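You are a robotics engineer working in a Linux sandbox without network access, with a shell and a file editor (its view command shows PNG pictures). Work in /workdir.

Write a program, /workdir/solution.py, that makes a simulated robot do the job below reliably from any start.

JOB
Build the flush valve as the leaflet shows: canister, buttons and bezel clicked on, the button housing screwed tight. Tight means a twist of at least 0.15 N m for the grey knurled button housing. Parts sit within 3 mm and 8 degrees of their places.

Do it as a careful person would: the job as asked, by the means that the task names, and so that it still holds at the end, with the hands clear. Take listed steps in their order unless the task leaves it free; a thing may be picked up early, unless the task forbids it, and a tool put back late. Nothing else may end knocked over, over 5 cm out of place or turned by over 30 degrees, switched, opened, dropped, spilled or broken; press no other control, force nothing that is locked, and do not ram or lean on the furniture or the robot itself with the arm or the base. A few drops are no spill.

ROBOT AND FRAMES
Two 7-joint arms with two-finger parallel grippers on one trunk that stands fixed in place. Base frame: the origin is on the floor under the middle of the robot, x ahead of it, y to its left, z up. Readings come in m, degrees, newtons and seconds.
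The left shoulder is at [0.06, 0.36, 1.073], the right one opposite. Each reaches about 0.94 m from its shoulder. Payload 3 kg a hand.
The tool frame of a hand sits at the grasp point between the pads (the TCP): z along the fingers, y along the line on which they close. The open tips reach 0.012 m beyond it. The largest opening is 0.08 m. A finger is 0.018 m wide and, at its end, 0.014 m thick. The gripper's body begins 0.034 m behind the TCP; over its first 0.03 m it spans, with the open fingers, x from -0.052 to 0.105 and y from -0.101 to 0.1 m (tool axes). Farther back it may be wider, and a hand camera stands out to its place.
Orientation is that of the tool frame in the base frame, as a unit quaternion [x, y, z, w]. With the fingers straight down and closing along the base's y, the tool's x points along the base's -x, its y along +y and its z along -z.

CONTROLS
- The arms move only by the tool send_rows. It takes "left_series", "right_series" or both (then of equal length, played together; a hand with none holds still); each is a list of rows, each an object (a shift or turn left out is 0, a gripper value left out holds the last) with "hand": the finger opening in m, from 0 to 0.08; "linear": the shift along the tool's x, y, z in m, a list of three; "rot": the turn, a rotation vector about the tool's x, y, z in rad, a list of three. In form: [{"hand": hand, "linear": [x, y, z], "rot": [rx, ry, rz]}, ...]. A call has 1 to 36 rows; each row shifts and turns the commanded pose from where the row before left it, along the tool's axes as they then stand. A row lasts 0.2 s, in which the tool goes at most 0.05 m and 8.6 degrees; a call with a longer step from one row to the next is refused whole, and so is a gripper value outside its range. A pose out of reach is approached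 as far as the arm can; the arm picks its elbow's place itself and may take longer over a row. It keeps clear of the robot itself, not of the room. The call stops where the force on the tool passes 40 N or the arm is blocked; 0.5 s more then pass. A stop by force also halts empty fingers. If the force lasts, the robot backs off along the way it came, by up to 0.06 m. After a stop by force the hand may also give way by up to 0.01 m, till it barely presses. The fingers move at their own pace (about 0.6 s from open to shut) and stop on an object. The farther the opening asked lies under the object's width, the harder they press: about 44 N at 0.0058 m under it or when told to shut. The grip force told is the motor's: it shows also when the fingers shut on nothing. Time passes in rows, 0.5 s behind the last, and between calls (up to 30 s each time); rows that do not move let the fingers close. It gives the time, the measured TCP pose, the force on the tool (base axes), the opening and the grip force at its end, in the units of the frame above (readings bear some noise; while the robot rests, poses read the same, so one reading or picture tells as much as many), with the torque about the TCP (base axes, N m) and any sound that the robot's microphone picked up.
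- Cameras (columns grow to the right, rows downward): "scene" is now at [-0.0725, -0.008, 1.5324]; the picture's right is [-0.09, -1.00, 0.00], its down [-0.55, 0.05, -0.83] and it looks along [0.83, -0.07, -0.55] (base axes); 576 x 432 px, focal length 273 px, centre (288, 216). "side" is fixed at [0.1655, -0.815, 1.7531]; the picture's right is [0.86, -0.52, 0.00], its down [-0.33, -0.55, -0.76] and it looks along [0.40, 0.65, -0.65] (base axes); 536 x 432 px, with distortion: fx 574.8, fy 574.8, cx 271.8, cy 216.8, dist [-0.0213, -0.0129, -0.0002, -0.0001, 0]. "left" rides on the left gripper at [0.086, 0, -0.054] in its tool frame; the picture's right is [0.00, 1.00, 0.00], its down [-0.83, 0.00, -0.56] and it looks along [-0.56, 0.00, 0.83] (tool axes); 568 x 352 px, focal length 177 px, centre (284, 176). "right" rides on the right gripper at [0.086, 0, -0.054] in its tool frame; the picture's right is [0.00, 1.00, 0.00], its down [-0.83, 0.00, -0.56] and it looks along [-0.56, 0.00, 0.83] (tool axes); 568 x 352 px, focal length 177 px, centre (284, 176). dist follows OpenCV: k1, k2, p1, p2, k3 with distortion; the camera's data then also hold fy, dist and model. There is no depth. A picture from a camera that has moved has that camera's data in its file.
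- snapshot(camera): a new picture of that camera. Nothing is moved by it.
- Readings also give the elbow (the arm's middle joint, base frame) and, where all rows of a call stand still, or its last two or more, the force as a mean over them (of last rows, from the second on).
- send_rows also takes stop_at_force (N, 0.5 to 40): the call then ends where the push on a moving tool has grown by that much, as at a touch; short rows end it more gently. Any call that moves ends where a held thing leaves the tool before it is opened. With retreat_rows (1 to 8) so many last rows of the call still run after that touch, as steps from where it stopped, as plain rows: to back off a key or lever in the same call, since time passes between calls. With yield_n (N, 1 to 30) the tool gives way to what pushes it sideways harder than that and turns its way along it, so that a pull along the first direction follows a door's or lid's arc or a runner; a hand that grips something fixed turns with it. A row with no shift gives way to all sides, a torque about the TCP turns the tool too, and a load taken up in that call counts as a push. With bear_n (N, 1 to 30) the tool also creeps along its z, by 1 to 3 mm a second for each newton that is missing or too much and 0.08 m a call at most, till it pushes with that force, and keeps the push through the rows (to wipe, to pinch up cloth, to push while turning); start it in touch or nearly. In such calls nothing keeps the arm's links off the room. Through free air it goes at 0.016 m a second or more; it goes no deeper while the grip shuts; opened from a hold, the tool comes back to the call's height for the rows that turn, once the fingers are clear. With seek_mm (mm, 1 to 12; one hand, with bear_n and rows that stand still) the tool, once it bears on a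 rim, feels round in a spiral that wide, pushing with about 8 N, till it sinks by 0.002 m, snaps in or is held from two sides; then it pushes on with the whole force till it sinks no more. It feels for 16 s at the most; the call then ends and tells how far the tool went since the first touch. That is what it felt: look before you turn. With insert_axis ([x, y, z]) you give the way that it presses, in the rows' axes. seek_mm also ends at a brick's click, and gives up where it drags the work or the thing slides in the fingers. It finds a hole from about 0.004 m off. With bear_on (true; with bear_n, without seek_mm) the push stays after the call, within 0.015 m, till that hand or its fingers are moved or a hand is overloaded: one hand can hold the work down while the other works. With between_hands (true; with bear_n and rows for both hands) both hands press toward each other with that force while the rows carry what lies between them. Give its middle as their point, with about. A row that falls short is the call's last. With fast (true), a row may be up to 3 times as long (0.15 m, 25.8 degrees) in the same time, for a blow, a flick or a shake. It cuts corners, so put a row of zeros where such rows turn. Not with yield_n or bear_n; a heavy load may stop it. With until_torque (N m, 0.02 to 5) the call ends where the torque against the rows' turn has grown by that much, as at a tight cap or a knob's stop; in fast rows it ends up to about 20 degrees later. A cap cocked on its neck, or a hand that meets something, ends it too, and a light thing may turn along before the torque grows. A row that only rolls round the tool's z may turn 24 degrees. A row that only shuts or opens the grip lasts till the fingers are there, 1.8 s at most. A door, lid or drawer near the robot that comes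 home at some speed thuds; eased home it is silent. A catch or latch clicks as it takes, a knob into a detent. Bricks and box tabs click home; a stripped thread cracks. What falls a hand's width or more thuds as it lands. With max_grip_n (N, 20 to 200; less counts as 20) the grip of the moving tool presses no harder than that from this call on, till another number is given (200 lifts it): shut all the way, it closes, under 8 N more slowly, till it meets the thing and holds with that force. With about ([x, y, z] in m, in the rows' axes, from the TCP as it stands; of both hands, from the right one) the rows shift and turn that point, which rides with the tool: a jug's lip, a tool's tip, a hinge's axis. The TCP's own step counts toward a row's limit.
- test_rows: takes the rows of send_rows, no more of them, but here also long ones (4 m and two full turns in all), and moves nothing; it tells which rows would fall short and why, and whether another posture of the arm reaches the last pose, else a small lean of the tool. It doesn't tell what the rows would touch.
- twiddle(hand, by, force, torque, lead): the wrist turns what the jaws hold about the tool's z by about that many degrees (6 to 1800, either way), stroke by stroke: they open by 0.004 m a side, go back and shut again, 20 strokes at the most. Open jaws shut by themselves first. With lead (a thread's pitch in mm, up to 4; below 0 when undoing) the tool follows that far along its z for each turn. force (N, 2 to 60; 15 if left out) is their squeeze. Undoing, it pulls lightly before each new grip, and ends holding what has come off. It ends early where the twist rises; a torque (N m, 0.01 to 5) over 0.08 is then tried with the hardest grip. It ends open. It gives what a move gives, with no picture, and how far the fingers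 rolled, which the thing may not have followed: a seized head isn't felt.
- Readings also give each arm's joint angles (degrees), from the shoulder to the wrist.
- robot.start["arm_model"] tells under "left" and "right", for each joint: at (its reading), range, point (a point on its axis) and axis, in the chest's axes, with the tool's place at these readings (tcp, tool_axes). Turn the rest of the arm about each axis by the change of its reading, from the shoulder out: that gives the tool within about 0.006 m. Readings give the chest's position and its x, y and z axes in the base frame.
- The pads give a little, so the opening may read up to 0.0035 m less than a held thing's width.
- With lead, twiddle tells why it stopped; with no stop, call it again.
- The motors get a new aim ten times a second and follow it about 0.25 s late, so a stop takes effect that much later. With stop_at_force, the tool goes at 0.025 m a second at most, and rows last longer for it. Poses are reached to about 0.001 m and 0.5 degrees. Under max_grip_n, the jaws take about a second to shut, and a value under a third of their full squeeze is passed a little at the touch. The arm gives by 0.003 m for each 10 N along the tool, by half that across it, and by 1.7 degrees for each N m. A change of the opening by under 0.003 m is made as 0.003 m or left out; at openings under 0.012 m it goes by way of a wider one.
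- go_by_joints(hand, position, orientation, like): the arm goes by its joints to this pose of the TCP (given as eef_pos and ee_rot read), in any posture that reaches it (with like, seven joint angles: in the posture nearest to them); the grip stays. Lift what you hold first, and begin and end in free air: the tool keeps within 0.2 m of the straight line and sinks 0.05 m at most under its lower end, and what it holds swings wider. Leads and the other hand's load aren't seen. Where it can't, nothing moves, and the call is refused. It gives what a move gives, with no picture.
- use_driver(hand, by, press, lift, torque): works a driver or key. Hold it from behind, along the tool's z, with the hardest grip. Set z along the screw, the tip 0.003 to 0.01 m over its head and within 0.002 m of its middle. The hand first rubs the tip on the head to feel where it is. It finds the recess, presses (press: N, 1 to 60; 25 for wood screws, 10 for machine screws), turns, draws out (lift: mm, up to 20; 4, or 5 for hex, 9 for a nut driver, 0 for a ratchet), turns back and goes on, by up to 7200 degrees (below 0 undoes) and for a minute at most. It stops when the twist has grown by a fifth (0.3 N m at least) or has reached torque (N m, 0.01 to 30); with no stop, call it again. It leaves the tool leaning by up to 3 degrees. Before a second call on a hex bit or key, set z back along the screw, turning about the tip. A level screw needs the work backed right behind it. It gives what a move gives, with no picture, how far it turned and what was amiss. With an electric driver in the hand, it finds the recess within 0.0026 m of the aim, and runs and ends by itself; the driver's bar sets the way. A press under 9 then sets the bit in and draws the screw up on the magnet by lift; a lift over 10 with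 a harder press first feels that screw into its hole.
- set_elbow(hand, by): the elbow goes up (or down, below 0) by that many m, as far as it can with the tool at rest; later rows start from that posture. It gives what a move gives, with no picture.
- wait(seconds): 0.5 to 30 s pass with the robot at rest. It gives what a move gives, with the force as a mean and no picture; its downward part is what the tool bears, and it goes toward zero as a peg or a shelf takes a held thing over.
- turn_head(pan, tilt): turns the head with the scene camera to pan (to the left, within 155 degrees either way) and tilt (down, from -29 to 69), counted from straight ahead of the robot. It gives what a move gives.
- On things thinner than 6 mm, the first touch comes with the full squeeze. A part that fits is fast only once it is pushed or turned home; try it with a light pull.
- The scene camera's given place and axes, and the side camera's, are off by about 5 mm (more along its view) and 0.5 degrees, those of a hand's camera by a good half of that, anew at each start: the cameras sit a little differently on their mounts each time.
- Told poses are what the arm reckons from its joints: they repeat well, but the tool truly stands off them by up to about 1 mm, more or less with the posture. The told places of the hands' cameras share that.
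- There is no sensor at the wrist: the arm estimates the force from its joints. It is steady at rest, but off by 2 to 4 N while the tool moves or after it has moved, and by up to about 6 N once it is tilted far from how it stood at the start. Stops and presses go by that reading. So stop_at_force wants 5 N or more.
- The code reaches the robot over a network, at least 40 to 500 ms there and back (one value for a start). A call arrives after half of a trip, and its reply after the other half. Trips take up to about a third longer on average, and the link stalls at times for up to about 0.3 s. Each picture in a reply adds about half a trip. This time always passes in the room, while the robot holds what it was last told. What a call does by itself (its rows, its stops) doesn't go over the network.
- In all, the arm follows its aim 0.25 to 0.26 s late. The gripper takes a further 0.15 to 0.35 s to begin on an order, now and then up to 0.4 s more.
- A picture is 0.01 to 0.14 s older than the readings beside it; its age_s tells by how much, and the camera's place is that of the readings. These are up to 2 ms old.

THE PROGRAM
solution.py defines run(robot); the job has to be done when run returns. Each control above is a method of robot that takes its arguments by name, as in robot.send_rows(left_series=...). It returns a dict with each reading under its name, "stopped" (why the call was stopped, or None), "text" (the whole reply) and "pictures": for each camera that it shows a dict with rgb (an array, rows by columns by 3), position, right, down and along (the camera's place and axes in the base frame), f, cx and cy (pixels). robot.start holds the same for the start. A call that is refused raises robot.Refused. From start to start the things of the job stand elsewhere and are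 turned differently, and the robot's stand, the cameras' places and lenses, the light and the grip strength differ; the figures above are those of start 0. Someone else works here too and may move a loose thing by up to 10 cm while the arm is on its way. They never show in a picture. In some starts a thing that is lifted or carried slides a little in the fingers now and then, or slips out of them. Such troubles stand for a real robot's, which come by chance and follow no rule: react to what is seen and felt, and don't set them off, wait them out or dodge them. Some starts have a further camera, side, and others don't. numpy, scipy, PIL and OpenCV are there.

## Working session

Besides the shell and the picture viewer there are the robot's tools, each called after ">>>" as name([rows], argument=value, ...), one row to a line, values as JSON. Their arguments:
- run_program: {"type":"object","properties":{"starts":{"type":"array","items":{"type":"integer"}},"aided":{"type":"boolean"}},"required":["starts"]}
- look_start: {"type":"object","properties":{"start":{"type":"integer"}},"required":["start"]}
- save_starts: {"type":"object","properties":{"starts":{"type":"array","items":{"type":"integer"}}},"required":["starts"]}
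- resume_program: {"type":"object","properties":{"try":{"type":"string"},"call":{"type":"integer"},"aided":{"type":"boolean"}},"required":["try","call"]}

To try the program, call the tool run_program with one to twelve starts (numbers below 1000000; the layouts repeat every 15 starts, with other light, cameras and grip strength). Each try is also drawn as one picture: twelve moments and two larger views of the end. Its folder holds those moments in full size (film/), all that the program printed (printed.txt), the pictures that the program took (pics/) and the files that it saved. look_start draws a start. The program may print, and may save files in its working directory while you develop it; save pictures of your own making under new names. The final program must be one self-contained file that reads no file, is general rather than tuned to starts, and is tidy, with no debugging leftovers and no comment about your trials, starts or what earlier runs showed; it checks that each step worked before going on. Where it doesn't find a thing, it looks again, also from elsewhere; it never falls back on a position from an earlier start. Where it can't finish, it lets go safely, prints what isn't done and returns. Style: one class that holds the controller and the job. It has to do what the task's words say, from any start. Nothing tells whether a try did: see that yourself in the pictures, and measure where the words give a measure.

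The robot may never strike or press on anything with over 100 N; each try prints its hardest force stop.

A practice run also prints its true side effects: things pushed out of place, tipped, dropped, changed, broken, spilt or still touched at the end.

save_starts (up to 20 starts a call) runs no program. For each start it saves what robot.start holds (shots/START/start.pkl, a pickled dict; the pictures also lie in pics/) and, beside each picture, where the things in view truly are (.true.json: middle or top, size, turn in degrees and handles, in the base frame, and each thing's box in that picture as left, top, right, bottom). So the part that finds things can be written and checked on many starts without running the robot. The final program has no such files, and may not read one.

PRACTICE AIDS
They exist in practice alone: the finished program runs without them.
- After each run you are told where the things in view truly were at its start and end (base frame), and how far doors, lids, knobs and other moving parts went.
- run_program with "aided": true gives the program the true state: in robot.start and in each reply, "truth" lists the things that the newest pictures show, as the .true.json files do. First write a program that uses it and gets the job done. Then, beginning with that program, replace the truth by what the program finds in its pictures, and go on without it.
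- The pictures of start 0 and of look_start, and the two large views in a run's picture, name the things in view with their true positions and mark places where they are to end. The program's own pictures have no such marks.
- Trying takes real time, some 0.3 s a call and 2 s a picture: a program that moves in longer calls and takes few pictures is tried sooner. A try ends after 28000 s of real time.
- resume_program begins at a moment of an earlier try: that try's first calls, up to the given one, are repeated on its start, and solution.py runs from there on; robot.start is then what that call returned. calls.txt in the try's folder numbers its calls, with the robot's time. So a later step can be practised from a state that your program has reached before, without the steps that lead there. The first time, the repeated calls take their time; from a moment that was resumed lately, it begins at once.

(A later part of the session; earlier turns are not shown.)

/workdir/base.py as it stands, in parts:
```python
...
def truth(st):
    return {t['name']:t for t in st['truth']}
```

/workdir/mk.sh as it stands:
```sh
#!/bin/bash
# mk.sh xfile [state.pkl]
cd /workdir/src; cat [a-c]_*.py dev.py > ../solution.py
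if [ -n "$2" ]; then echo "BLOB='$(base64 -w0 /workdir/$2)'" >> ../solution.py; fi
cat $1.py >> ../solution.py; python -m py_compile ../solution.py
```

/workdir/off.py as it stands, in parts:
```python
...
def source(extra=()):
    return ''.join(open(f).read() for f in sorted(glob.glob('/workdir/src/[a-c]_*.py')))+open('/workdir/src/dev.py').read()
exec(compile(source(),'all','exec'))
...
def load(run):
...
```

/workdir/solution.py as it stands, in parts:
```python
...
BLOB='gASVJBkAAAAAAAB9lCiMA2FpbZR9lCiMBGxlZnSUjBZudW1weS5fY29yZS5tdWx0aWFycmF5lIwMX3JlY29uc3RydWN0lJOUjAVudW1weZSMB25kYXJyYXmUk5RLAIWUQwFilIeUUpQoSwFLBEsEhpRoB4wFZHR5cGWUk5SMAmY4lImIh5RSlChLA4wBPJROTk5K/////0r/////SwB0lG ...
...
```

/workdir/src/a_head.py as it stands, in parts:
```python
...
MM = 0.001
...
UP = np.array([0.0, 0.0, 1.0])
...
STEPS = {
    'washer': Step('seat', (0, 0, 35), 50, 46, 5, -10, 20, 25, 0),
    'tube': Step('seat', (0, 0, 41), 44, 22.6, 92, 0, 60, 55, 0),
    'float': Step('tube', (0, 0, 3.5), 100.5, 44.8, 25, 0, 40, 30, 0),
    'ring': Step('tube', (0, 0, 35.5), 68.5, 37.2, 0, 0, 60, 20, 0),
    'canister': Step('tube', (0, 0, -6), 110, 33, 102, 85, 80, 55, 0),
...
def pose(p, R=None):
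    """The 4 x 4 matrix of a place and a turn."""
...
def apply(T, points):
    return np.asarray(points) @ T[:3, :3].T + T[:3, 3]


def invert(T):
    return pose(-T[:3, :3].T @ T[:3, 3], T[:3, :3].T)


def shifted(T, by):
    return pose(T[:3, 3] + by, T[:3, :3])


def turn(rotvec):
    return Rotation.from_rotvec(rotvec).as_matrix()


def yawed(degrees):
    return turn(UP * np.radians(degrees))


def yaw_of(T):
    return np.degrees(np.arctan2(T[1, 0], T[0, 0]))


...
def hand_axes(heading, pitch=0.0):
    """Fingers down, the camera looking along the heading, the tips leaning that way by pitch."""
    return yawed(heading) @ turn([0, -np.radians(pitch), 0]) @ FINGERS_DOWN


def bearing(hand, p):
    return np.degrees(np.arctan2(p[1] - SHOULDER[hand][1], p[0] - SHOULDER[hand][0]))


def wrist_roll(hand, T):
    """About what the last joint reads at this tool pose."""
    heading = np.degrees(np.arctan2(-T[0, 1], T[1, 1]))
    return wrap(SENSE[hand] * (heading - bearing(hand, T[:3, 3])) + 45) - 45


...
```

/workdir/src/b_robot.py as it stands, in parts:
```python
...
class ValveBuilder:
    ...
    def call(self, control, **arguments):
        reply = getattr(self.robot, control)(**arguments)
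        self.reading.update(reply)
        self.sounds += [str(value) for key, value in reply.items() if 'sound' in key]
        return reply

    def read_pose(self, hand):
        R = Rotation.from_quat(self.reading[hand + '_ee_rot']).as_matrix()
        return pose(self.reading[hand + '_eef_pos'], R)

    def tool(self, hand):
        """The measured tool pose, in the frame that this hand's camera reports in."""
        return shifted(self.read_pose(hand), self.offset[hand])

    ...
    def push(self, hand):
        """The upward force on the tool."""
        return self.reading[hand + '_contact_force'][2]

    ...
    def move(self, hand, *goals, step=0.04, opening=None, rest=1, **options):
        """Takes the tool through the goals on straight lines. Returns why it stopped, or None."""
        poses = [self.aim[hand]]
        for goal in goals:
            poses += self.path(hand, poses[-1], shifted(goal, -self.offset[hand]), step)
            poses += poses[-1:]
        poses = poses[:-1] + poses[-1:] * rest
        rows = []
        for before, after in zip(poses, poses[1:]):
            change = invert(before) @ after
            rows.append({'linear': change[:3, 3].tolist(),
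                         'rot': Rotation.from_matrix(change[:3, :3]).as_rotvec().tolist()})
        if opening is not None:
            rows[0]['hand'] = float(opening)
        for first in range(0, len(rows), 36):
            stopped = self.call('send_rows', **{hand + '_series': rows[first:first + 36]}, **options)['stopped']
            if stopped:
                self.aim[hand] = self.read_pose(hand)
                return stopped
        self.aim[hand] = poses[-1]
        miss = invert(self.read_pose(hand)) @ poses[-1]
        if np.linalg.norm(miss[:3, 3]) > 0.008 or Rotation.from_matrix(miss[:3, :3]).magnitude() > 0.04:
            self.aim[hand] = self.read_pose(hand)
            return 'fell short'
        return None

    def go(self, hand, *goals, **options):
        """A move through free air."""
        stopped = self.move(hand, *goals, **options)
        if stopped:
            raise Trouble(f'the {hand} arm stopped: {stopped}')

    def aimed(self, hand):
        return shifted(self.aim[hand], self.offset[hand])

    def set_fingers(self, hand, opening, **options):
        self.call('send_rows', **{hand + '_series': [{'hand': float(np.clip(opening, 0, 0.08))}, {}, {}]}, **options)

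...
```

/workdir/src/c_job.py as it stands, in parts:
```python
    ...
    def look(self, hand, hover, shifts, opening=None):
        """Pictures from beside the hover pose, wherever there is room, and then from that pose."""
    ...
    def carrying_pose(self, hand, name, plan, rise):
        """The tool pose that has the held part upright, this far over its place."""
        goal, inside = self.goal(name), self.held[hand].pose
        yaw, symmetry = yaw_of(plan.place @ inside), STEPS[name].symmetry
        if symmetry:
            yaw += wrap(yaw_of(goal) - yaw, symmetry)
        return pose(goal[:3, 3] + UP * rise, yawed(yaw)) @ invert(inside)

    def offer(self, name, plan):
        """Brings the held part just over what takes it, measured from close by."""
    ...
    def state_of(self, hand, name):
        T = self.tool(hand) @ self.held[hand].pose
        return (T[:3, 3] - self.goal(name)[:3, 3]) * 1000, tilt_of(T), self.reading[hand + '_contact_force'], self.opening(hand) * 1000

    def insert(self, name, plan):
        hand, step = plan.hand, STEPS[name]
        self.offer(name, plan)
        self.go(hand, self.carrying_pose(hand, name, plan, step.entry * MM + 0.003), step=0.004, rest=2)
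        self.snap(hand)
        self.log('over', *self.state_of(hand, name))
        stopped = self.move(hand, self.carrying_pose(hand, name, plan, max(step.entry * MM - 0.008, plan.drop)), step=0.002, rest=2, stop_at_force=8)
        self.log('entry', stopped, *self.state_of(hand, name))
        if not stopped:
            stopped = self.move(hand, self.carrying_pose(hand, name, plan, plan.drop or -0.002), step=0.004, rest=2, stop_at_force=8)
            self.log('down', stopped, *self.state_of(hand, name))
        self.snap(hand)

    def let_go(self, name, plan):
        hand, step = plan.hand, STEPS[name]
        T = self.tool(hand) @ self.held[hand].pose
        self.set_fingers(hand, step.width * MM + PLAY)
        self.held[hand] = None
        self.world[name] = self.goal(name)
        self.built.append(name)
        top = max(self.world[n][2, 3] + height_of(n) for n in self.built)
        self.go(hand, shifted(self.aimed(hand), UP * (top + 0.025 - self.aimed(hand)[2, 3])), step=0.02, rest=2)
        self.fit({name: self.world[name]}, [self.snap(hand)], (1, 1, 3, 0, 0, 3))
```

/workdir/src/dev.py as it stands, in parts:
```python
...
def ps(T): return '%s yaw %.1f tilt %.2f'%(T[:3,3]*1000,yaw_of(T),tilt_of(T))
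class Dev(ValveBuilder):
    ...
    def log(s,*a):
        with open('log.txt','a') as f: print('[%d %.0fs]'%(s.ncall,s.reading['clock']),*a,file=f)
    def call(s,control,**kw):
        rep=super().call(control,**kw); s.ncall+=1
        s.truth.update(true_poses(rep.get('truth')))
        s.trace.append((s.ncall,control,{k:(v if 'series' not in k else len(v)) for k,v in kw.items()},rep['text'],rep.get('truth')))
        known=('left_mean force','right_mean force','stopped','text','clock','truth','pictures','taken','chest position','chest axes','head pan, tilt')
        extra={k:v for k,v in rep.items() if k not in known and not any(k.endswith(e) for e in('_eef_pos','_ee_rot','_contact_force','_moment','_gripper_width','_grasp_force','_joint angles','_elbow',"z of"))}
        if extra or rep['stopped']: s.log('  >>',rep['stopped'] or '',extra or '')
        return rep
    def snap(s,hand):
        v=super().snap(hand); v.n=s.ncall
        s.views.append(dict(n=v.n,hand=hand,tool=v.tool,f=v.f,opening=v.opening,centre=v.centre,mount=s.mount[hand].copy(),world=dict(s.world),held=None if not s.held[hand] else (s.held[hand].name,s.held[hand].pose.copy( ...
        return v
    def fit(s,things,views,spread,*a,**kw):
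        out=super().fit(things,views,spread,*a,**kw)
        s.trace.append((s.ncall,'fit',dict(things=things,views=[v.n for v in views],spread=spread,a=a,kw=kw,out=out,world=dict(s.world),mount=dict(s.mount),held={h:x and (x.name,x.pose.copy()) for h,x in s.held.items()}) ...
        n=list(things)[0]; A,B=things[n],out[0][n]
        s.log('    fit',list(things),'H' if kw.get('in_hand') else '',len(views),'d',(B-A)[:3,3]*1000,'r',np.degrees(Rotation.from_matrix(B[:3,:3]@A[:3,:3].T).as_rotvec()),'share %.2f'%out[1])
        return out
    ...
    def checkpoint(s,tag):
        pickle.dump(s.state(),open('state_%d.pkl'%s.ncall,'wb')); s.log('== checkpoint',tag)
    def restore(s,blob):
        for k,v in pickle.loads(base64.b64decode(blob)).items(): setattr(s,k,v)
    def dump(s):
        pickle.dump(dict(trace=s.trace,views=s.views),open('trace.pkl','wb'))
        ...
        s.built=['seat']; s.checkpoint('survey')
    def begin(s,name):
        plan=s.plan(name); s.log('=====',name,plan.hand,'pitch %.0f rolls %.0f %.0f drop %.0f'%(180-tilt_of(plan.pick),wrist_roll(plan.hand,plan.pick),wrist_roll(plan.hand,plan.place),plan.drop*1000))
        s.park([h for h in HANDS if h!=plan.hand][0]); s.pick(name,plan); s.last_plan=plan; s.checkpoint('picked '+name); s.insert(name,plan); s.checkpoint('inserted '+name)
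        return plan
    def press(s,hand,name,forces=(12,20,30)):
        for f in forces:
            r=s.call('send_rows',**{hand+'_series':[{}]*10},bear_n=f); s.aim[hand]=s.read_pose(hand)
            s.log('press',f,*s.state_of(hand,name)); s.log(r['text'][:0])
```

View /tmp/a.png

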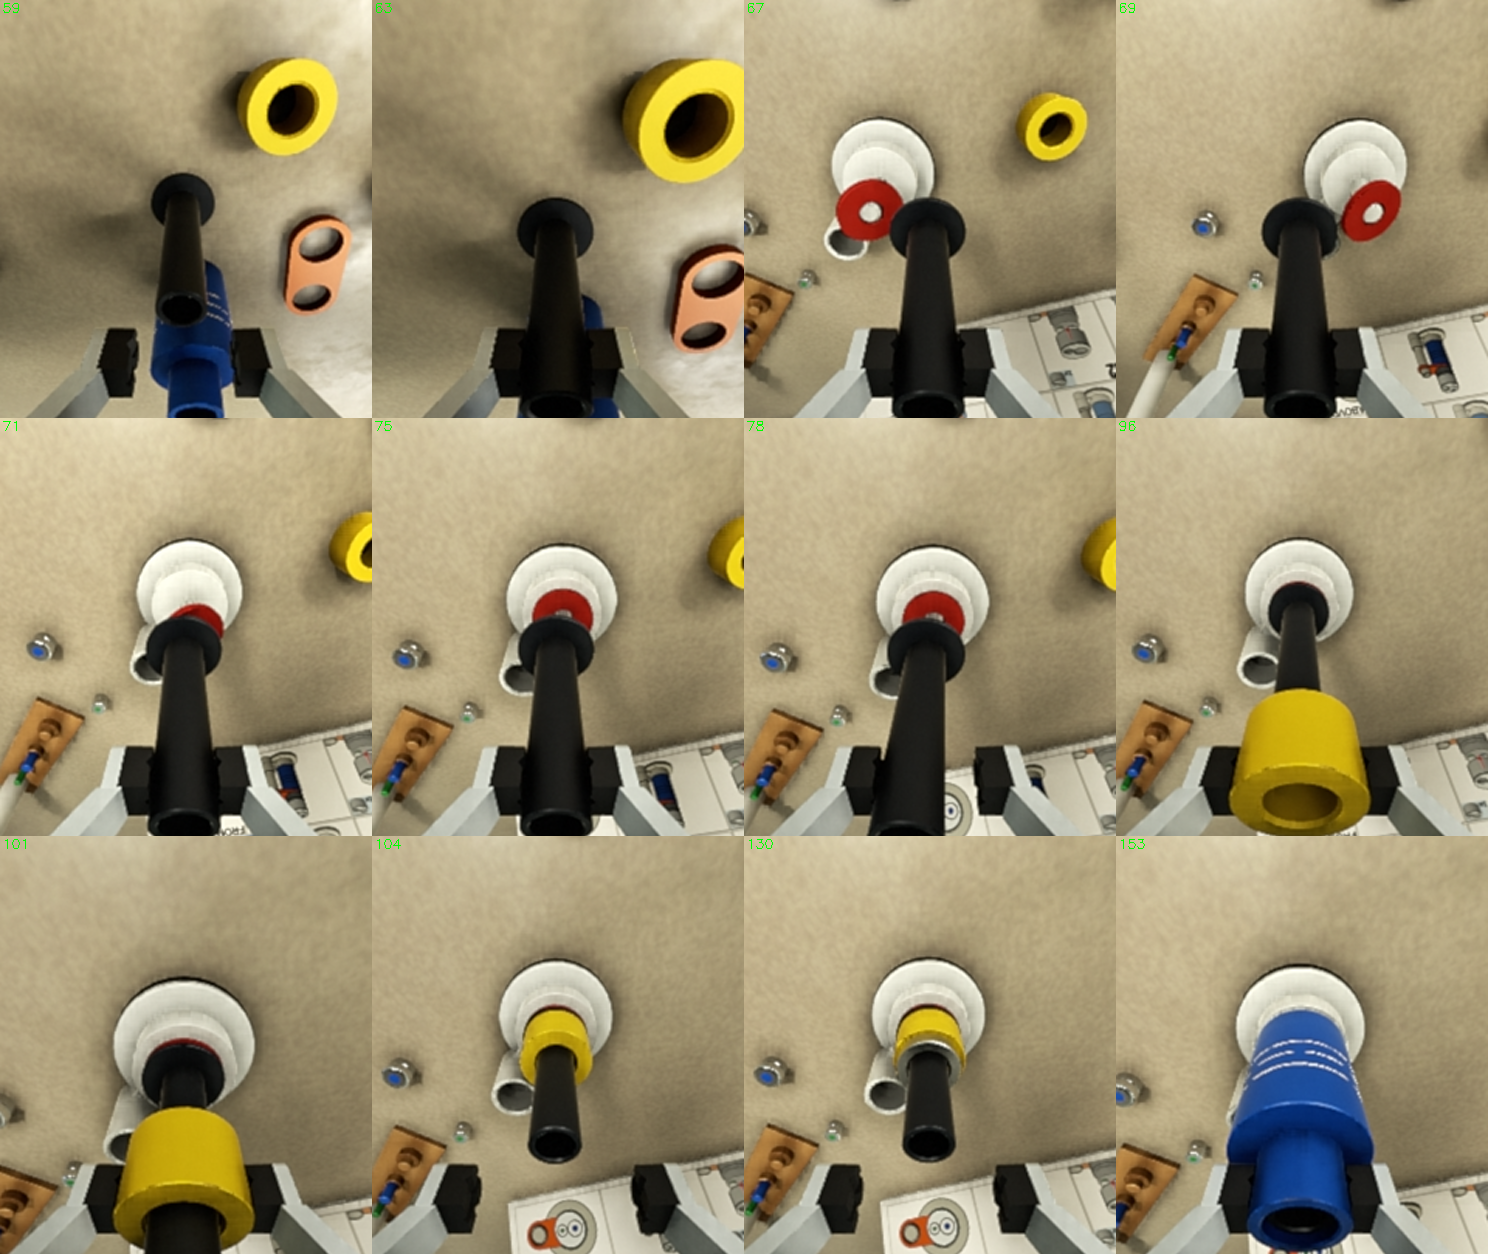

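```bash
cd /workdir; python - <<'E'
s=open('src/b_robot.py').read()
old=s[s.index("        self.aim[hand] = poses[-1]\n        miss ="):s.index("    def go(self")]
new='''        miss = invert(poses[-1]) @ self.read_pose(hand)
        shift, swing = miss[:3, 3], Rotation.from_matrix(miss[:3, :3]).as_rotvec()
        size = np.linalg.norm(shift) + 0.1 * np.linalg.norm(swing)
        trust = 0.5 if size < 0.0015 else 1.0
        self.aim[hand] = poses[-1] @ pose(trust * shift, turn(trust * swing))
        return 'it fell short' if size > 0.012 else None

'''
s=s.replace(old,new)
open('src/b_robot.py','w').write(s)
s=open('src/c_job.py').read()
a=s.index("    def insert(self"); b=s.index("    def let_go(")
s=s[:a]+'''    def settle(self, hand, goal, point):
        """Comes down on the goal, and again until a point that rides with the tool is well over its mark."""
        for attempt in range(4):
            self.go(hand, *[shifted(goal, UP * 0.006)][:attempt], goal, step=0.004, rest=1)
            miss = apply(self.tool(hand), point) - apply(goal, point)
            self.log('   settle', miss * 1000)
            if np.linalg.norm(miss[:2]) < 0.35 * MM:
                break

    def insert(self, name, plan, probe=0.002):
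        hand, step = plan.hand, STEPS[name]
        self.offer(name, plan)
        self.settle(hand, self.carrying_pose(hand, name, plan, step.entry * MM + 0.003), self.held[hand].pose[:3, 3])
        self.snap(hand)
        self.log('over', *self.state_of(hand, name))
        stopped = self.move(hand, self.carrying_pose(hand, name, plan, max(step.entry * MM - 0.006, plan.drop)), step=0.002, rest=2, stop_at_force=8)
        self.log('entry', bool(stopped), *self.state_of(hand, name))
        if not stopped:
            stopped = self.move(hand, self.carrying_pose(hand, name, plan, plan.drop or -probe), step=0.003, rest=2, stop_at_force=8)
            self.log('down', bool(stopped), *self.state_of(hand, name))
        self.snap(hand)

'''+s[b:]
open('src/c_job.py','w').write(s)
s=open('src/dev.py').read()
a=s.index("    def press(s")
s=s[:a]+'''    def press(s,hand,name,forces=(15,25,33)):
        for f in forces:
            n=len(s.sounds); st=s.move(hand,shifted(s.aimed(hand),-UP*0.025),step=0.002,stop_at_force=f)
            s.log('press',f,bool(st),*s.state_of(hand,name),s.sounds[n:])
            if s.sounds[n:]: break
    def tr(s,*names):
        s.log('truth',*['%s %s;'%(n,ps(s.truth[n])) for n in names if n in s.truth])
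'''
s=s.replace("def begin(s,name):","def begin(s,name,**kw):").replace("s.insert(name,plan)","s.insert(name,plan,**kw)")
s=s.replace("""        if extra or rep['stopped']: s.log('  >>',rep['stopped'] or '',extra or '')""","""        extra={k:v for k,v in extra.items() if not k.startswith('stopped')}
        if extra or rep['stopped']: s.log('  >>',(rep['stopped'] or '')[:70],extra or '')""")
open('src/dev.py','w').write(s)
s=open('src/b_robot.py').read()
s=s.replace("""        self.sounds += [str(value) for key, value in reply.items() if 'sound' in key]""","""        self.sounds += [reply['heard']] if reply.get('heard') else []""")
open('src/b_robot.py','w').write(s)
E
cat > src/x3.py <<'E'

def run(robot):
    b=Dev(robot); b.restore(BLOB); plan=b.last_plan
    try:
        b.press('left','canister'); b.let_go('canister',plan); b.checkpoint('canister')
        plan=b.begin('pipe',probe=0.012); b.press(plan.hand,'pipe',(15,25)); b.let_go('pipe',plan); b.tr('pipe','seat'); b.checkpoint('pipe')
        plan=b.begin('brace',probe=0.004); b.press(plan.hand,'brace',(12,)); b.let_go('brace',plan); b.tr('brace'); b.checkpoint('brace')
        plan=b.begin('housing',probe=0.004); b.tr('housing')
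    except Exception: b.log(traceback.format_exc())
    finally: b.dump()
E
./mk.sh x3 runs/007_start13/state_153.pkl
```

```text
(no output)
```

>>> resume_program(try="runs/007_start13", call=153, aided=true)

```text
start 13: the program ran to its end; ended at 315 s after 88 calls; force stops 0; side effects: flushv head is still touched; picture: runs/009_start13/film.png
truly, at the start (base frame, m): valve seat middle [0.722, 0.007, 0.782], turned -61.0 degrees; red seal washer middle [0.783, -0.207, 0.761], turned -62.0 degrees; black piston tube middle [0.807, 0.218, 0.792], turned -91.0 degrees; yellow float middle [0.74, 0.163, 0.756], turned -81.0 degrees; steel weight ring middle [0.594, 0.104, 0.745], turned -124.0 degrees; white overflow pipe middle [0.848, -0.331, 0.81], turned -62.0 degrees; orange pipe brace middle [0.71, 0.298, 0.745], turned -94.0 degrees; blue push rod middle [0.808, -0.256, 0.763], turned -62.0 degrees; green push rod middle [0.827, -0.292, 0.763], turned -62.0 degrees; blue valve canister middle [0.815, 0.297, 0.796], turned -106.0 degrees; grey knurled button housing middle [0.64, 0.238, 0.76], turned -94.0 degrees; large flush button middle [0.692, -0.134, 0.749], turned -72.0 degrees; small flush button middle [0.781, -0.131, 0.749], turned -83.0 degrees; chrome button bezel middle [0.635, -0.267, 0.756], turned -117.0 degrees; valve parts board middle [0.815, -0.269, 0.755], turned -62.0 degrees
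truly, at the end (base frame, m): valve seat middle [0.721, 0.007, 0.782], turned -64.0 degrees; black piston tube middle [0.714, 0.02, 0.834], turned 137.0 degrees; white overflow pipe middle [0.741, -0.032, 0.824], turned 21.0 degrees; orange pipe brace middle [0.728, -0.006, 0.866], turned -63.0 degrees; blue push rod middle [0.808, -0.256, 0.763], turned -62.0 degrees; green push rod middle [0.827, -0.291, 0.763], turned -62.0 degrees; blue valve canister middle [0.715, 0.02, 0.832], turned -132.0 degrees; grey knurled button housing middle [0.715, 0.02, 0.897], turned -150.0 degrees; large flush button middle [0.692, -0.134, 0.749], turned -72.0 degrees; small flush button middle [0.781, -0.131, 0.749], turned -83.0 degrees; chrome button bezel middle [0.635, -0.267, 0.756], turned -117.0 degrees; leaflet middle [1.046, 0.031, 0.873], turned -97.0 degrees; valve parts board middle [0.815, -0.269, 0.755], turned -62.0 degrees
```

```bash
cd /workdir; cat runs/009_start13/log.txt | cut -c1-200
```

```text
[154 203s]   >> stopped in row 7 (left hand): the force on the tool changed by as much 
[154 203s] press 15 True [ 2.72 -1.12  1.36] 0.3860195799512204 [-1.3, 0.5, 1.9] 31.8 []
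[155 206s]   >> stopped in row 9 (left hand): the force on the tool changed by as much {'heard': 'snap'}
[155 206s] press 25 True [ 3.62 -0.22  0.16] 0.3861774325763618 [-3.6, 1.6, 2.7] 31.8 ['snap']
[158 208s]     fit ['canister']  1 d [1.61 0.36 0.08] r [-0.  0.  0.] share 0.68
[158 208s] == checkpoint canister
[158 208s] ===== pipe right pitch 5 rolls 0 -60 drop 0
[165 218s]     fit ['pipe']  3 d [-0.63  0.19  0.24] r [-0.  0.  0.] share 0.34
[167 222s] descend None miss [ 0.12 -0.12 -0.25]
[168 223s] grip 29.0 39.9 [0.3, 0.6, 1.1]
[169 223s]     fit ['pipe'] H 1 d [ 2.21  1.01 -0.44] r [-0.25  0.58  0.02] share 0.82
[171 225s]     fit ['pipe'] H 1 d [ 2.47  1.16 -0.64] r [-0.34  0.57  0.03] share 0.82
[171 225s] == checkpoint picked pipe
[175 231s]     fit ['seat', 'washer', 'tube', 'float', 'ring', 'canister']  2 d [ 1.75 -0.54  0.56] r [-0.   -0.   -1.31] share 0.67
[175 231s]     fit ['seat']  2 d [-0.01 -0.14  0.  ] r [-0.  -0.   0.1] share 0.64
[175 231s]     fit ['pipe'] H 2 d [ 2.48  1.04 -0.6 ] r [-0.24  0.57  0.02] share 0.72
[176 232s]    settle [0.51 0.36 0.26]
[177 234s]    settle [-0.09  0.46 -0.04]
[178 236s]    settle [ 0.21 -0.64 -0.14]
[179 238s]    settle [-0.7  -0.72  0.36]
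[180 238s] over [-0.59 -0.52 42.34] 0.42241699716105646 [1.4, -0.5, 1.5] 29.0
[181 239s]   >> stopped in row 5 (right hand): the force on the tool changed by as muc 
[181 239s] entry True [ 0.12  0.74 39.83] 0.08441097291290002 [0.9, -0.5, 1.3] 29.0
[182 239s] == checkpoint inserted pipe
[183 241s]   >> stopped in row 6 (right hand): the force on the tool changed by as muc 
[183 241s] press 15 True [ 0.07  0.33 38.88] 0.1726664208640758 [2.0, -0.1, 2.1] 29.0 []
[184 245s] press 25 False [ 0.68 -0.13 14.08] 0.25289599516287914 [0.5, 1.3, -1.1] 29.0 []
[187 248s]     fit ['pipe']  1 d [-0.39 -0.23  0.42] r [-0. -0. -0.] share 0.30
[187 248s] truth pipe [740. -32. 762.] yaw 21.0 tilt 0.00; seat [714.42  20.48 740.  ] yaw -64.0 tilt 0.00;
[187 248s] == checkpoint pipe
[187 248s] ===== brace left pitch 15 rolls -88 -34 drop 0
[194 258s]     fit ['brace']  3 d [-0.31  0.06  0.36] r [ 0.   -0.   -0.41] share 0.94
[196 261s] descend None miss [ 0.29  0.25 -0.03]
[197 263s] grip 44.0 39.8 [-0.8, 1.5, 0.9]
[198 263s]     fit ['brace'] H 1 d [-0.18 -0.29  0.07] r [-0.03  0.17 -0.07] share 0.90
[200 264s]     fit ['brace'] H 1 d [-0.19 -0.13  0.02] r [-0.11  0.13 -0.4 ] share 0.88
[200 264s] == checkpoint picked brace
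[206 272s]     fit ['seat', 'washer', 'tube', 'float', 'ring', 'canister', 'pipe']  3 d [-0.02  0.36 -0.25] r [ 0.   -0.   -0.86] share 0.58
[206 272s]     fit ['canister']  3 d [ 0.    0.1  -0.13] r [-0. -0. -0.] share 0.78
[206 272s]     fit ['brace'] H 3 d [-0.44 -0.17  0.24] r [-0.08 -0.04 -0.38] share 0.87
[207 274s]    settle [ 0.58 -0.27  0.3 ]
[208 275s]    settle [ 0.58 -0.27 -0.1 ]
[209 277s]    settle [0.08 0.05 0.2 ]
[210 277s] over [ 0.04  0.1  30.14] 0.26396239417252243 [-2.3, 0.8, -1.4] 44.0
[211 279s] entry False [ 0.04  0.2  20.94] 0.26396239417252243 [-3.4, 0.9, 0.6] 44.0
[212 282s] down False [ 0.26 -0.    0.74] 0.150111905610597 [-2.7, 0.3, 7.4] 44.0
[213 282s] == checkpoint inserted brace
[214 284s]   >> stopped in row 5 (left hand): the force on the tool changed by as much 
[214 284s] press 12 True [ 0.45 -0.29  0.69] 0.23219183097231524 [-1.5, 1.4, 1.0] 44.0 []
[217 286s]     fit ['brace']  1 d [-0.18  0.05 -0.07] r [ 0.   -0.   -0.11] share 0.50
[217 286s] truth brace [728.  -6. 859.] yaw -63.0 tilt 0.00;
[217 286s] == checkpoint brace
[217 286s] ===== housing left pitch 0 rolls 0 -40 drop 0
[223 294s]     fit ['housing']  3 d [-0.09 -0.15  0.43] r [ 0.    0.   -0.02] share 0.96
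[225 297s] descend None miss [0.4  0.09 0.06]
[226 299s] grip 54.0 40.1 [-1.0, -0.6, 1.0]
[227 299s]     fit ['housing'] H 1 d [-0.13 -0.1  -0.16] r [-0.24 -0.05 -0.04] share 0.86
[229 300s]     fit ['housing'] H 1 d [-0.23  0.05 -0.05] r [-0.38  0.05 -0.  ] share 0.79
[229 300s] == checkpoint picked housing
[235 308s]     fit ['seat', 'washer', 'tube', 'float', 'ring', 'canister', 'pipe', 'brace']  3 d [ 0.31 -0.31 -0.34] r [-0.    0.   -0.04] share 0.57
[235 308s]     fit ['canister']  3 d [ 0.04 -0.03 -0.07] r [-0.  0. -0.] share 0.77
[235 308s]     fit ['housing'] H 3 d [-0.25 -0.26  0.04] r [-0.08  0.19 -0.12] share 0.90
[236 310s]    settle [-0.28 -0.4  -0.06]
[237 312s]    settle [-0.08 -0.1   0.14]
[238 312s] over [-0.12 -0.16 20.16] 0.13564640667942723 [-3.4, -2.3, -0.2] 54.0
[239 314s] entry False [-0.22  0.04 11.56] 0.13564640667942723 [-1.5, -2.5, -1.2] 54.0
[240 315s]   >> stopped in row 5 (left hand): the force on the tool changed by as much 
[240 315s] down True [0.11 0.2  7.06] 0.13714935186214275 [-2.7, -0.8, -0.6] 54.0
[241 315s] == checkpoint inserted housing
[241 315s] truth housing [715.  20. 877.] yaw -150.0 tilt 0.00;
```

```bash
cd /workdir; tail -3 runs/009_start13/calls.txt; cat > src/x3.py <<'E'

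def run(robot):
    b=Dev(robot); b.restore(BLOB); plan=b.last_plan; h='left'
    def rows(tag,rs,**kw):
        r=b.call('send_rows',left_series=rs,**kw); T=b.read_pose(h)
        b.log(tag,T[:3,3]*1000,'roll %.1f'%wrist_roll(h,T),r['left_contact_force'],r['left_moment'],r['left_gripper_width']); return r
    try:
        for k in range(14):
            r=rows('turn',[{'rot':[0,0,np.radians(7.5)]}]*4,bear_n=8,until_torque=0.3)
            if k%2 or r['stopped']: b.snap(h); b.tr('housing','seat')
            if r['stopped'] or wrist_roll(h,b.read_pose(h))<-165: break
        b.log(r['text'][-400:])
    except Exception: b.log(traceback.format_exc())
    finally: b.dump()
E
./mk.sh x3 runs/009_start13/state_241.pkl
```

```text
239 313.8 s send_rows
240 315.3 s send_rows
241 315.4 s snapshot
```

>>> resume_program(try="runs/009_start13", call=241, aided=true)

```text
start 13: the program ran to its end; ended at 323 s after 7 calls; force stops 0; side effects: flushv head is still touched; picture: runs/010_start13/film.png
truly, at the start (base frame, m): valve seat middle [0.722, 0.007, 0.782], turned -61.0 degrees; red seal washer middle [0.783, -0.207, 0.761], turned -62.0 degrees; black piston tube middle [0.807, 0.218, 0.792], turned -91.0 degrees; yellow float middle [0.74, 0.163, 0.756], turned -81.0 degrees; steel weight ring middle [0.594, 0.104, 0.745], turned -124.0 degrees; white overflow pipe middle [0.848, -0.331, 0.81], turned -62.0 degrees; orange pipe brace middle [0.71, 0.298, 0.745], turned -94.0 degrees; blue push rod middle [0.808, -0.256, 0.763], turned -62.0 degrees; green push rod middle [0.827, -0.292, 0.763], turned -62.0 degrees; blue valve canister middle [0.815, 0.297, 0.796], turned -106.0 degrees; grey knurled button housing middle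 [0.64, 0.238, 0.76], turned -94.0 degrees; large flush button middle [0.692, -0.134, 0.749], turned -72.0 degrees; small flush button middle [0.781, -0.131, 0.749], turned -83.0 degrees; chrome button bezel middle [0.635, -0.267, 0.756], turned -117.0 degrees; valve parts board middle [0.815, -0.269, 0.755], turned -62.0 degrees
truly, at the end (base frame, m): valve seat middle [0.722, 0.007, 0.783], turned -64.0 degrees; black piston tube middle [0.714, 0.02, 0.834], turned 137.0 degrees; white overflow pipe middle [0.741, -0.032, 0.825], turned 21.0 degrees; orange pipe brace middle [0.728, -0.006, 0.866], turned -63.0 degrees; blue push rod middle [0.808, -0.256, 0.763], turned -62.0 degrees; green push rod middle [0.827, -0.291, 0.763], turned -62.0 degrees; blue valve canister middle [0.715, 0.02, 0.832], turned -132.0 degrees; grey knurled button housing middle [0.715, 0.02, 0.896], turned 60.0 degrees; large flush button middle [0.692, -0.134, 0.749], turned -72.0 degrees; small flush button middle [0.781, -0.131, 0.749], turned -83.0 degrees; chrome button bezel middle [0.635, -0.267, 0.756], turned -117.0 degrees; leaflet middle [1.046, 0.031, 0.873], turned -97.0 degrees; valve parts board middle [0.815, -0.269, 0.755], turned -62.0 degrees
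```

```bash
cd /workdir; cat runs/010_start13/log.txt | cut -c1-200
```

```text
[242 317s] turn [714.5  19.9 894.5] roll -70.2 [-4.2, 1.0, 8.6] [0.06, 0.19, 0.08] 0.054
[243 318s] turn [714.4  19.9 894.2] roll -100.2 [-5.8, 0.1, 6.5] [0.3, -0.09, 0.07] 0.054
[244 318s] truth housing [715.  20. 877.] yaw 150.0 tilt 0.00; seat [715.42  20.48 740.  ] yaw -64.0 tilt 0.00;
[245 320s] turn [714.3  20.1 893.9] roll -129.8 [-4.0, 4.2, 7.2] [0.07, 0.06, -0.05] 0.054
[246 321s] turn [714.3  20.2 893.7] roll -160.1 [-5.4, 2.5, 7.9] [0.14, 0.16, 0.0] 0.054
[247 321s] truth housing [715.  20. 876.] yaw 90.0 tilt 0.00; seat [715.42  20.48 740.  ] yaw -64.0 tilt 0.00;
[248 323s] turn [714.5  20.2 893.5] roll -190.1 [-8.3, 1.7, 7.9] [0.39, -0.23, 0.15] 0.054
[248 323s] .3]
right_moment: [0.1, -0.02, -0.04]
right_gripper_width: 0.042
right_grasp_force: 0.2
right_joint angles: [-4.6, -5.1, -2.4, 136.7, -0.5, 48.4, 0.7]
right_elbow: [0.1139, -0.3681, 1.3951]
left joints allow a turn about the tool's z of: [40.0, -320.0]
chest position: [-0.0003, 0.0001, 1.0731]
chest axes: [[1.0, 0.0, 0.0003], [0.0, 1.0, -0.0001], [-0.0003, 0.0001, 1.0]]
head pan, tilt: [1.0, 44.0]
```

```bash
cd /workdir; cat > src/x3.py <<'E'

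def run(robot):
    b=Dev(robot); b.restore(BLOB); plan=b.last_plan; h='left'; b.ncall=248
    def rows(tag,rs,**kw):
        r=b.call('send_rows',left_series=rs,**kw); T=b.read_pose(h)
        b.log(tag,T[:3,3]*1000,'roll %.1f'%wrist_roll(h,T),r['left_contact_force'],r['left_moment'],r['left_gripper_width']); return r
    def unload():
        T=b.tool(h); b.aim[h]=shifted(b.read_pose(h),-UP*0.00055*b.push(h)); b.move(h,T,rest=2); b.log('unloaded',b.tool(h)[:3,3]*1000,b.reading['left_contact_force'],b.reading['left_moment'])
    try:
        z=0.018; done=False
        for stroke in range(4):
            unload(); T=b.tool(h); p=T[:3,3]+UP*z; z=0
            b.set_fingers(h,0.064); b.go(h,pose(p,T[:3,:3]),rest=0); b.go(h,pose(p,hand_axes(bearing(h,p)+100)),rest=2)
            b.set_fingers(h,0); b.checkpoint('stroke')
            for k in range(6):
                r=rows('turn',[{'rot':[0,0,np.radians(8)]}]*6,bear_n=10,until_torque=0.25)
                if r['stopped']: done=True; break
            b.snap(h); b.tr('housing','seat')
            if done: break
        b.checkpoint('torque')
        for k in range(8):
            rows('fine',[{'rot':[0,0,np.radians(1.5)]}]*2+[{},{}],bear_n=12); b.snap(h); b.tr('housing','seat')
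            if abs(b.reading['left_moment'][2])>0.55: break
    except Exception: b.log(traceback.format_exc())
    finally: b.dump()
E
./mk.sh x3 runs/009_start13/state_241.pkl
```

```text
(no output)
```

>>> resume_program(try="runs/010_start13", call=248, aided=true)

```text
start 13: the program ran to its end; ended at 379 s after 38 calls; force stops 0; side effects: flushv head is still touched; picture: runs/011_start13/film.png
truly, at the start (base frame, m): valve seat middle [0.722, 0.007, 0.782], turned -61.0 degrees; red seal washer middle [0.783, -0.207, 0.761], turned -62.0 degrees; black piston tube middle [0.807, 0.218, 0.792], turned -91.0 degrees; yellow float middle [0.74, 0.163, 0.756], turned -81.0 degrees; steel weight ring middle [0.594, 0.104, 0.745], turned -124.0 degrees; white overflow pipe middle [0.848, -0.331, 0.81], turned -62.0 degrees; orange pipe brace middle [0.71, 0.298, 0.745], turned -94.0 degrees; blue push rod middle [0.808, -0.256, 0.763], turned -62.0 degrees; green push rod middle [0.827, -0.292, 0.763], turned -62.0 degrees; blue valve canister middle [0.815, 0.297, 0.796], turned -106.0 degrees; grey knurled button housing middle [0.64, 0.238, 0.76], turned -94.0 degrees; large flush button middle [0.692, -0.134, 0.749], turned -72.0 degrees; small flush button middle [0.781, -0.131, 0.749], turned -83.0 degrees; chrome button bezel middle [0.635, -0.267, 0.756], turned -117.0 degrees; valve parts board middle [0.815, -0.269, 0.755], turned -62.0 degrees
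truly, at the end (base frame, m): valve seat middle [0.726, 0.005, 0.782], turned -63.0 degrees; white overflow pipe middle [0.746, -0.034, 0.824], turned 24.0 degrees; orange pipe brace middle [0.731, -0.006, 0.866], turned -62.0 degrees; blue push rod middle [0.808, -0.256, 0.763], turned -62.0 degrees; green push rod middle [0.827, -0.291, 0.763], turned -62.0 degrees; blue valve canister middle [0.717, 0.02, 0.832], turned -135.0 degrees; grey knurled button housing middle [0.717, 0.02, 0.893], turned 35.0 degrees; large flush button middle [0.692, -0.134, 0.749], turned -72.0 degrees; small flush button middle [0.781, -0.131, 0.749], turned -83.0 degrees; chrome button bezel middle [0.635, -0.267, 0.756], turned -117.0 degrees; leaflet middle [1.046, 0.031, 0.873], turned -97.0 degrees; valve parts board middle [0.815, -0.269, 0.755], turned -62.0 degrees
```

```bash
cd /workdir; cat runs/011_start13/log.txt | cut -c1-200
```

```text
[249 324s] unloaded [713.83  19.67 893.78] [-2.9, 1.5, 0.8] [0.13, -0.2, 0.05]
[254 336s] == checkpoint stroke
[255 338s]   >>  {'heard': 'pop'}
[255 338s] turn [715.1  18.9 911.1] roll 51.9 [-1.5, -1.5, 7.8] [0.12, -0.03, 0.02] 0.0475
[256 340s] turn [715.2  18.7 910.7] roll 4.0 [-2.8, 0.0, 11.7] [-0.14, -0.08, 0.01] 0.0475
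[257 342s] turn [715.2  18.9 910.1] roll -44.1 [-0.4, -1.5, 6.3] [0.04, -0.22, 0.19] 0.0475
[258 344s] turn [715.2  18.8 909.7] roll -91.8 [0.9, 0.8, 11.2] [-0.41, 0.2, -0.09] 0.0475
[259 346s] turn [715.5  18.3 909.3] roll -140.2 [-4.4, 1.3, 13.3] [-0.24, -0.14, -0.11] 0.0475
[260 349s] turn [715.   18.2 909.1] roll -187.8 [0.4, -2.1, 10.8] [-0.38, 0.14, -0.12] 0.0475
[261 349s] truth housing [715.  18. 873.] yaw 135.0 tilt 0.00; seat [716.19  19.37 740.  ] yaw -63.0 tilt 0.00;
[262 350s] unloaded [713.92  19.15 908.75] [-2.0, -2.7, 0.1] [-0.08, -0.02, -0.06]
[263 352s]   >>  {'heard': 'snap'}
[267 363s] == checkpoint stroke
[268 365s] turn [715.6  19.6 908.6] roll 52.1 [0.6, 1.3, 8.5] [-0.1, 0.17, -0.11] 0.0473
[269 367s]   >> stopped in row 4 (left hand): the torque grew by the amount asked; the 
[269 367s] turn [715.7  20.  908.3] roll 24.1 [-0.6, -0.6, 0.8] [-0.12, 0.05, -0.01] 0.0473
[270 367s] truth housing [717.  20. 873.] yaw 59.0 tilt 0.00; seat [718.19  18.37 740.  ] yaw -63.0 tilt 0.00;
[270 367s] == checkpoint torque
[271 368s] fine [715.8  20.  908.3] roll 21.0 [-5.7, 2.9, 11.0] [-0.14, -0.15, 0.17] 0.0473
[272 368s] truth housing [717.  20. 873.] yaw 56.0 tilt 0.00; seat [718.19  18.37 740.  ] yaw -63.0 tilt 0.00;
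[273 370s] fine [715.9  20.  908.3] roll 18.0 [-6.6, 3.8, 11.9] [-0.3, -0.22, 0.23] 0.0473
[274 370s] truth housing [717.  20. 873.] yaw 53.0 tilt 0.00; seat [718.19  18.37 740.  ] yaw -63.0 tilt 0.00;
[275 371s] fine [715.9  20.1 908.2] roll 14.9 [-7.7, 0.7, 11.7] [0.27, -0.11, 0.16] 0.0473
[276 371s] truth housing [717.  20. 873.] yaw 50.0 tilt 0.00; seat [718.19  18.37 740.  ] yaw -63.0 tilt 0.00;
[277 373s] fine [716.   20.1 908.2] roll 12.1 [-5.8, 3.0, 11.1] [-0.08, -0.07, -0.12] 0.0473
[278 373s] truth housing [717.  20. 873.] yaw 47.0 tilt 0.00; seat [718.19  18.37 740.  ] yaw -63.0 tilt 0.00;
[279 374s] fine [716.   20.1 908.2] roll 9.1 [-6.3, 2.8, 12.4] [-0.05, 0.09, 0.12] 0.0473
[280 374s] truth housing [717.  20. 873.] yaw 44.0 tilt 0.00; seat [718.19  18.37 740.  ] yaw -63.0 tilt 0.00;
[281 376s] fine [716.   20.3 908.4] roll 6.1 [-5.6, 2.7, 12.1] [0.03, -0.03, 0.12] 0.0473
[282 376s] truth housing [717.  20. 873.] yaw 41.0 tilt 0.00; seat [718.19  18.37 740.  ] yaw -63.0 tilt 0.00;
[283 377s] fine [716.1  20.3 908.3] roll 3.0 [-7.7, 1.5, 11.1] [-0.09, -0.17, 0.08] 0.0473
[284 377s] truth housing [717.  20. 873.] yaw 38.0 tilt 0.00; seat [718.19  18.37 740.  ] yaw -63.0 tilt 0.00;
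[285 379s] fine [716.2  20.3 908.3] roll -0.0 [-5.9, 1.3, 12.3] [-0.11, -0.17, 0.03] 0.0473
[286 379s] truth housing [717.  20. 873.] yaw 35.0 tilt 0.00; seat [719.19  18.37 740.  ] yaw -63.0 tilt 0.00;
```

```bash
cd /workdir; python - <<'E'
from off import *
V,tr=load('011_start13')
for n,c,kw,text,truth in tr:
    if truth and n in (13,22,24,38,261,270,286): print(n,[(t['name'][-8:],t['centre'],t['yaw'],t['tilt']) for t in truth if any(k in t['name'] for k in('seat','canis','hous','pipe'))])
print([ (n,re.findall('heard.*',t)) for n,c,kw,t,_ in tr if 'heard' in t])
E
cat > src/x3.py <<'E'

def run(robot):
    b=Dev(robot); b.restore(BLOB); plan=b.last_plan; h='left'
    def show(tag,r):
        T=b.read_pose(h); b.log(tag,T[:3,3]*1000,'roll %.1f'%wrist_roll(h,T),r['left_contact_force'],r['left_moment'],r['left_gripper_width'])
    try:
        T=b.tool(h); p=T[:3,3]+UP*0.018
        b.set_fingers(h,0.062); b.go(h,pose(p,T[:3,:3]),rest=2); b.checkpoint('up')
        for k in range(6):
            r=b.call('twiddle',hand=h,by=240,lead=3,torque=0.25); show('twiddle',r); b.log(r['text'].split('head pan')[-1])
            b.snap(h); b.tr('housing','seat','canister')
    except Exception: b.log(traceback.format_exc())
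    finally: b.dump()
E
./mk.sh x3 runs/009_start13/state_241.pkl
```

```text
261 [('lve seat', [0.723, 0.006, 0.782], -63.0, 0), ('low pipe', [0.743, -0.033, 0.825], 22.0, 0), ('pe brace', [0.727, -0.008, 0.866], -63.0, 3), ('canister', [0.715, 0.018, 0.832], -135.0, 0), (' housing', [0.715, 0.018, 0.893], 135.0, 0)]
270 [('lve seat', [0.725, 0.005, 0.783], -63.0, 0), ('low pipe', [0.745, -0.034, 0.825], 24.0, 0), ('pe brace', [0.73, -0.006, 0.866], -61.0, 2), ('canister', [0.717, 0.02, 0.832], -135.0, 0), (' housing', [0.717, 0.02, 0.893], 59.0, 0)]
286 [('lve seat', [0.726, 0.005, 0.782], -63.0, 0), ('low pipe', [0.746, -0.034, 0.824], 24.0, 0), ('pe brace', [0.731, -0.006, 0.866], -62.0, 2), ('canister', [0.717, 0.02, 0.832], -135.0, 0), (' housing', [0.717, 0.02, 0.893], 35.0, 0)]
[(255, ['heard: pop']), (263, ['heard: snap'])]
```

>>> resume_program(try="runs/009_start13", call=241, aided=true)

```text
start 13: the program ran to its end; ended at 459 s after 14 calls; force stops 0; side effects: none; picture: runs/012_start13/film.png
truly, at the start (base frame, m): valve seat middle [0.722, 0.007, 0.782], turned -61.0 degrees; red seal washer middle [0.783, -0.207, 0.761], turned -62.0 degrees; black piston tube middle [0.807, 0.218, 0.792], turned -91.0 degrees; yellow float middle [0.74, 0.163, 0.756], turned -81.0 degrees; steel weight ring middle [0.594, 0.104, 0.745], turned -124.0 degrees; white overflow pipe middle [0.848, -0.331, 0.81], turned -62.0 degrees; orange pipe brace middle [0.71, 0.298, 0.745], turned -94.0 degrees; blue push rod middle [0.808, -0.256, 0.763], turned -62.0 degrees; green push rod middle [0.827, -0.292, 0.763], turned -62.0 degrees; blue valve canister middle [0.815, 0.297, 0.796], turned -106.0 degrees; grey knurled button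 housing middle [0.64, 0.238, 0.76], turned -94.0 degrees; large flush button middle [0.692, -0.134, 0.749], turned -72.0 degrees; small flush button middle [0.781, -0.131, 0.749], turned -83.0 degrees; chrome button bezel middle [0.635, -0.267, 0.756], turned -117.0 degrees; valve parts board middle [0.815, -0.269, 0.755], turned -62.0 degrees
truly, at the end (base frame, m): valve seat middle [0.731, 0.006, 0.782], turned -51.0 degrees; white overflow pipe middle [0.758, -0.028, 0.824], turned 34.0 degrees; orange pipe brace middle [0.74, -0.006, 0.866], turned -53.0 degrees; blue push rod middle [0.808, -0.256, 0.763], turned -62.0 degrees; green push rod middle [0.827, -0.291, 0.763], turned -62.0 degrees; blue valve canister middle [0.722, 0.017, 0.832], turned -121.0 degrees; grey knurled button housing middle [0.722, 0.017, 0.891], turned -149.0 degrees; large flush button middle [0.692, -0.134, 0.749], turned -72.0 degrees; small flush button middle [0.781, -0.131, 0.749], turned -83.0 degrees; chrome button bezel middle [0.635, -0.267, 0.756], turned -117.0 degrees; leaflet middle [1.046, 0.031, 0.873], turned -97.0 degrees; valve parts board middle [0.815, -0.269, 0.755], turned -62.0 degrees
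```

```bash
cd /workdir; cat runs/012_start13/log.txt | cut -c1-400
```

```text
[243 318s] == checkpoint up
[244 338s]   >>  {'fingers rolled': 240.0, 'strokes': 3}
[244 338s] twiddle [715.   21.5 911.5] roll -100.5 [-2.5, -1.2, 2.0] [-0.01, -0.19, -0.14] 0.0715
[244 338s] , tilt: [1.0, 44.0]
fingers rolled: 240.0
strokes: 3
[245 338s] truth housing [715.  22. 875.] yaw -30.0 tilt 0.00; seat [715.14  21.81 740.  ] yaw -67.0 tilt 0.00; canister [715.  22. 776.] yaw -135.0 tilt 0.00;
[246 357s]   >>  {'fingers rolled': 240.0, 'strokes': 3}
[246 357s] twiddle [714.7  22.1 909.7] roll -160.6 [-2.1, 1.0, -0.6] [0.0, -0.03, 0.09] 0.0715
[246 357s] , tilt: [1.0, 44.0]
fingers rolled: 240.0
strokes: 3
[247 357s] truth housing [715.  22. 873.] yaw 90.0 tilt 0.00; seat [714.87  21.42 740.  ] yaw -74.0 tilt 0.00; canister [715.  22. 776.] yaw -142.0 tilt 0.00;
[248 386s]   >>  {'fingers rolled': 240.0, 'strokes': 3}
[248 386s] twiddle [714.2  21.9 908.6] roll -40.9 [-1.8, -0.5, 1.5] [-0.27, 0.02, 0.16] 0.0715
[248 386s] , tilt: [1.0, 44.0]
fingers rolled: 240.0
strokes: 3
[249 386s] truth housing [715.  22. 871.] yaw -151.0 tilt 0.00; seat [715.12  21.49 740.  ] yaw -75.0 tilt 0.00; canister [715.  22. 776.] yaw -143.0 tilt 0.00;
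[250 407s]   >>  {'fingers rolled': 240.0, 'strokes': 3}
[250 407s] twiddle [714.2  22.3 907.8] roll -100.9 [-1.9, 1.7, 0.1] [-0.35, -0.01, 0.09] 0.0717
[250 407s] , tilt: [1.0, 44.0]
fingers rolled: 240.0
strokes: 3
[251 407s] truth housing [715.  23. 871.] yaw -30.0 tilt 0.00; seat [714.9  23.3 740. ] yaw 66.0 tilt 0.00; canister [715.  23. 776.] yaw -3.0 tilt 0.00;
[252 428s]   >>  {'fingers rolled': 240.0, 'strokes': 3}
[252 428s] twiddle [715.4  22.7 908.2] roll -161.0 [-4.1, 1.1, -0.8] [-0.1, -0.14, 0.18] 0.0715
[252 428s] , tilt: [1.0, 44.0]
fingers rolled: 240.0
strokes: 3
[253 428s] truth housing [715.  23. 871.] yaw 90.0 tilt 0.00; seat [714.89  22.83 740.  ] yaw -173.0 tilt 0.00; canister [715.  23. 776.] yaw 118.0 tilt 0.00;
[254 458s]   >>  {'fingers rolled': 240.0, 'strokes': 3}
[254 458s] twiddle [719.5  22.8 908.4] roll -41.0 [-3.0, -1.3, -0.7] [-0.01, -0.07, -0.09] 0.0717
[254 458s] , tilt: [1.0, 44.0]
fingers rolled: 240.0
strokes: 3
[255 458s] truth housing [722.  17. 871.] yaw -149.0 tilt 0.00; seat [721.56  17.66 740.  ] yaw -51.0 tilt 0.00; canister [722.  17. 776.] yaw -121.0 tilt 0.00;
```

```bash
cd /workdir; cat > src/x3.py <<'E'

def run(robot):
    b=Dev(robot); b.restore(BLOB); plan=b.last_plan; h='left'; b.ncall=249
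    def rows(tag,rs,**kw):
        r=b.call('send_rows',left_series=rs,**kw); T=b.read_pose(h)
        b.log(tag,T[:3,3]*1000,'roll %.1f'%wrist_roll(h,T),r['left_contact_force'],r['left_moment'],r['left_gripper_width']); return r
    try:
        b.aim[h]=b.read_pose(h); b.held[h]=None; b.built.append('housing')
        S=b.world['seat']; D=pose([0.715,0.022,0],yawed(-75-yaw_of(S)))@pose([-S[0,3],-S[1,3],0])
        for n in b.built[:-1]: b.world[n]=D@b.world[n]
        b.world['housing']=pose([0.715,0.022,0.871],yawed(-151))
        hover=pose([0.715,0.022,0.871+0.035+0.025],hand_axes(bearing(h,[0.715,0.022])))
        b.go(h,hover,opening=0.064)
        views=b.look(h,hover,[(0.04,0.01),(-0.04,0.01)])
        found,share=b.fit({n:b.world[n] for n in b.built},views,(3,3,1,0,0,3)); b.world.update(found)
        found,share=b.fit({'housing':b.world['housing']},views,(1,1,1,0,0,5)); b.world.update(found)
        b.settle(h,pose(found['housing'][:3,3]+UP*0.0355,hover[:3,:3]),np.zeros(3))
        b.set_fingers(h,0); rows('gripped',[{}]*3); b.checkpoint('gripped')
        for f in (10,20,30):
            rows('bear',[{}]*8,bear_n=f)
            for k in range(8):
                rows('fine %d'%f,[{'rot':[0,0,np.radians(2)]}]*2+[{},{}],bear_n=f)
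                if k%2: b.snap(h); b.tr('housing','seat','canister')
    except Exception: b.log(traceback.format_exc())
    finally: b.dump()
E
./mk.sh x3 runs/012_start13/state_243.pkl
```

```text
(no output)
```

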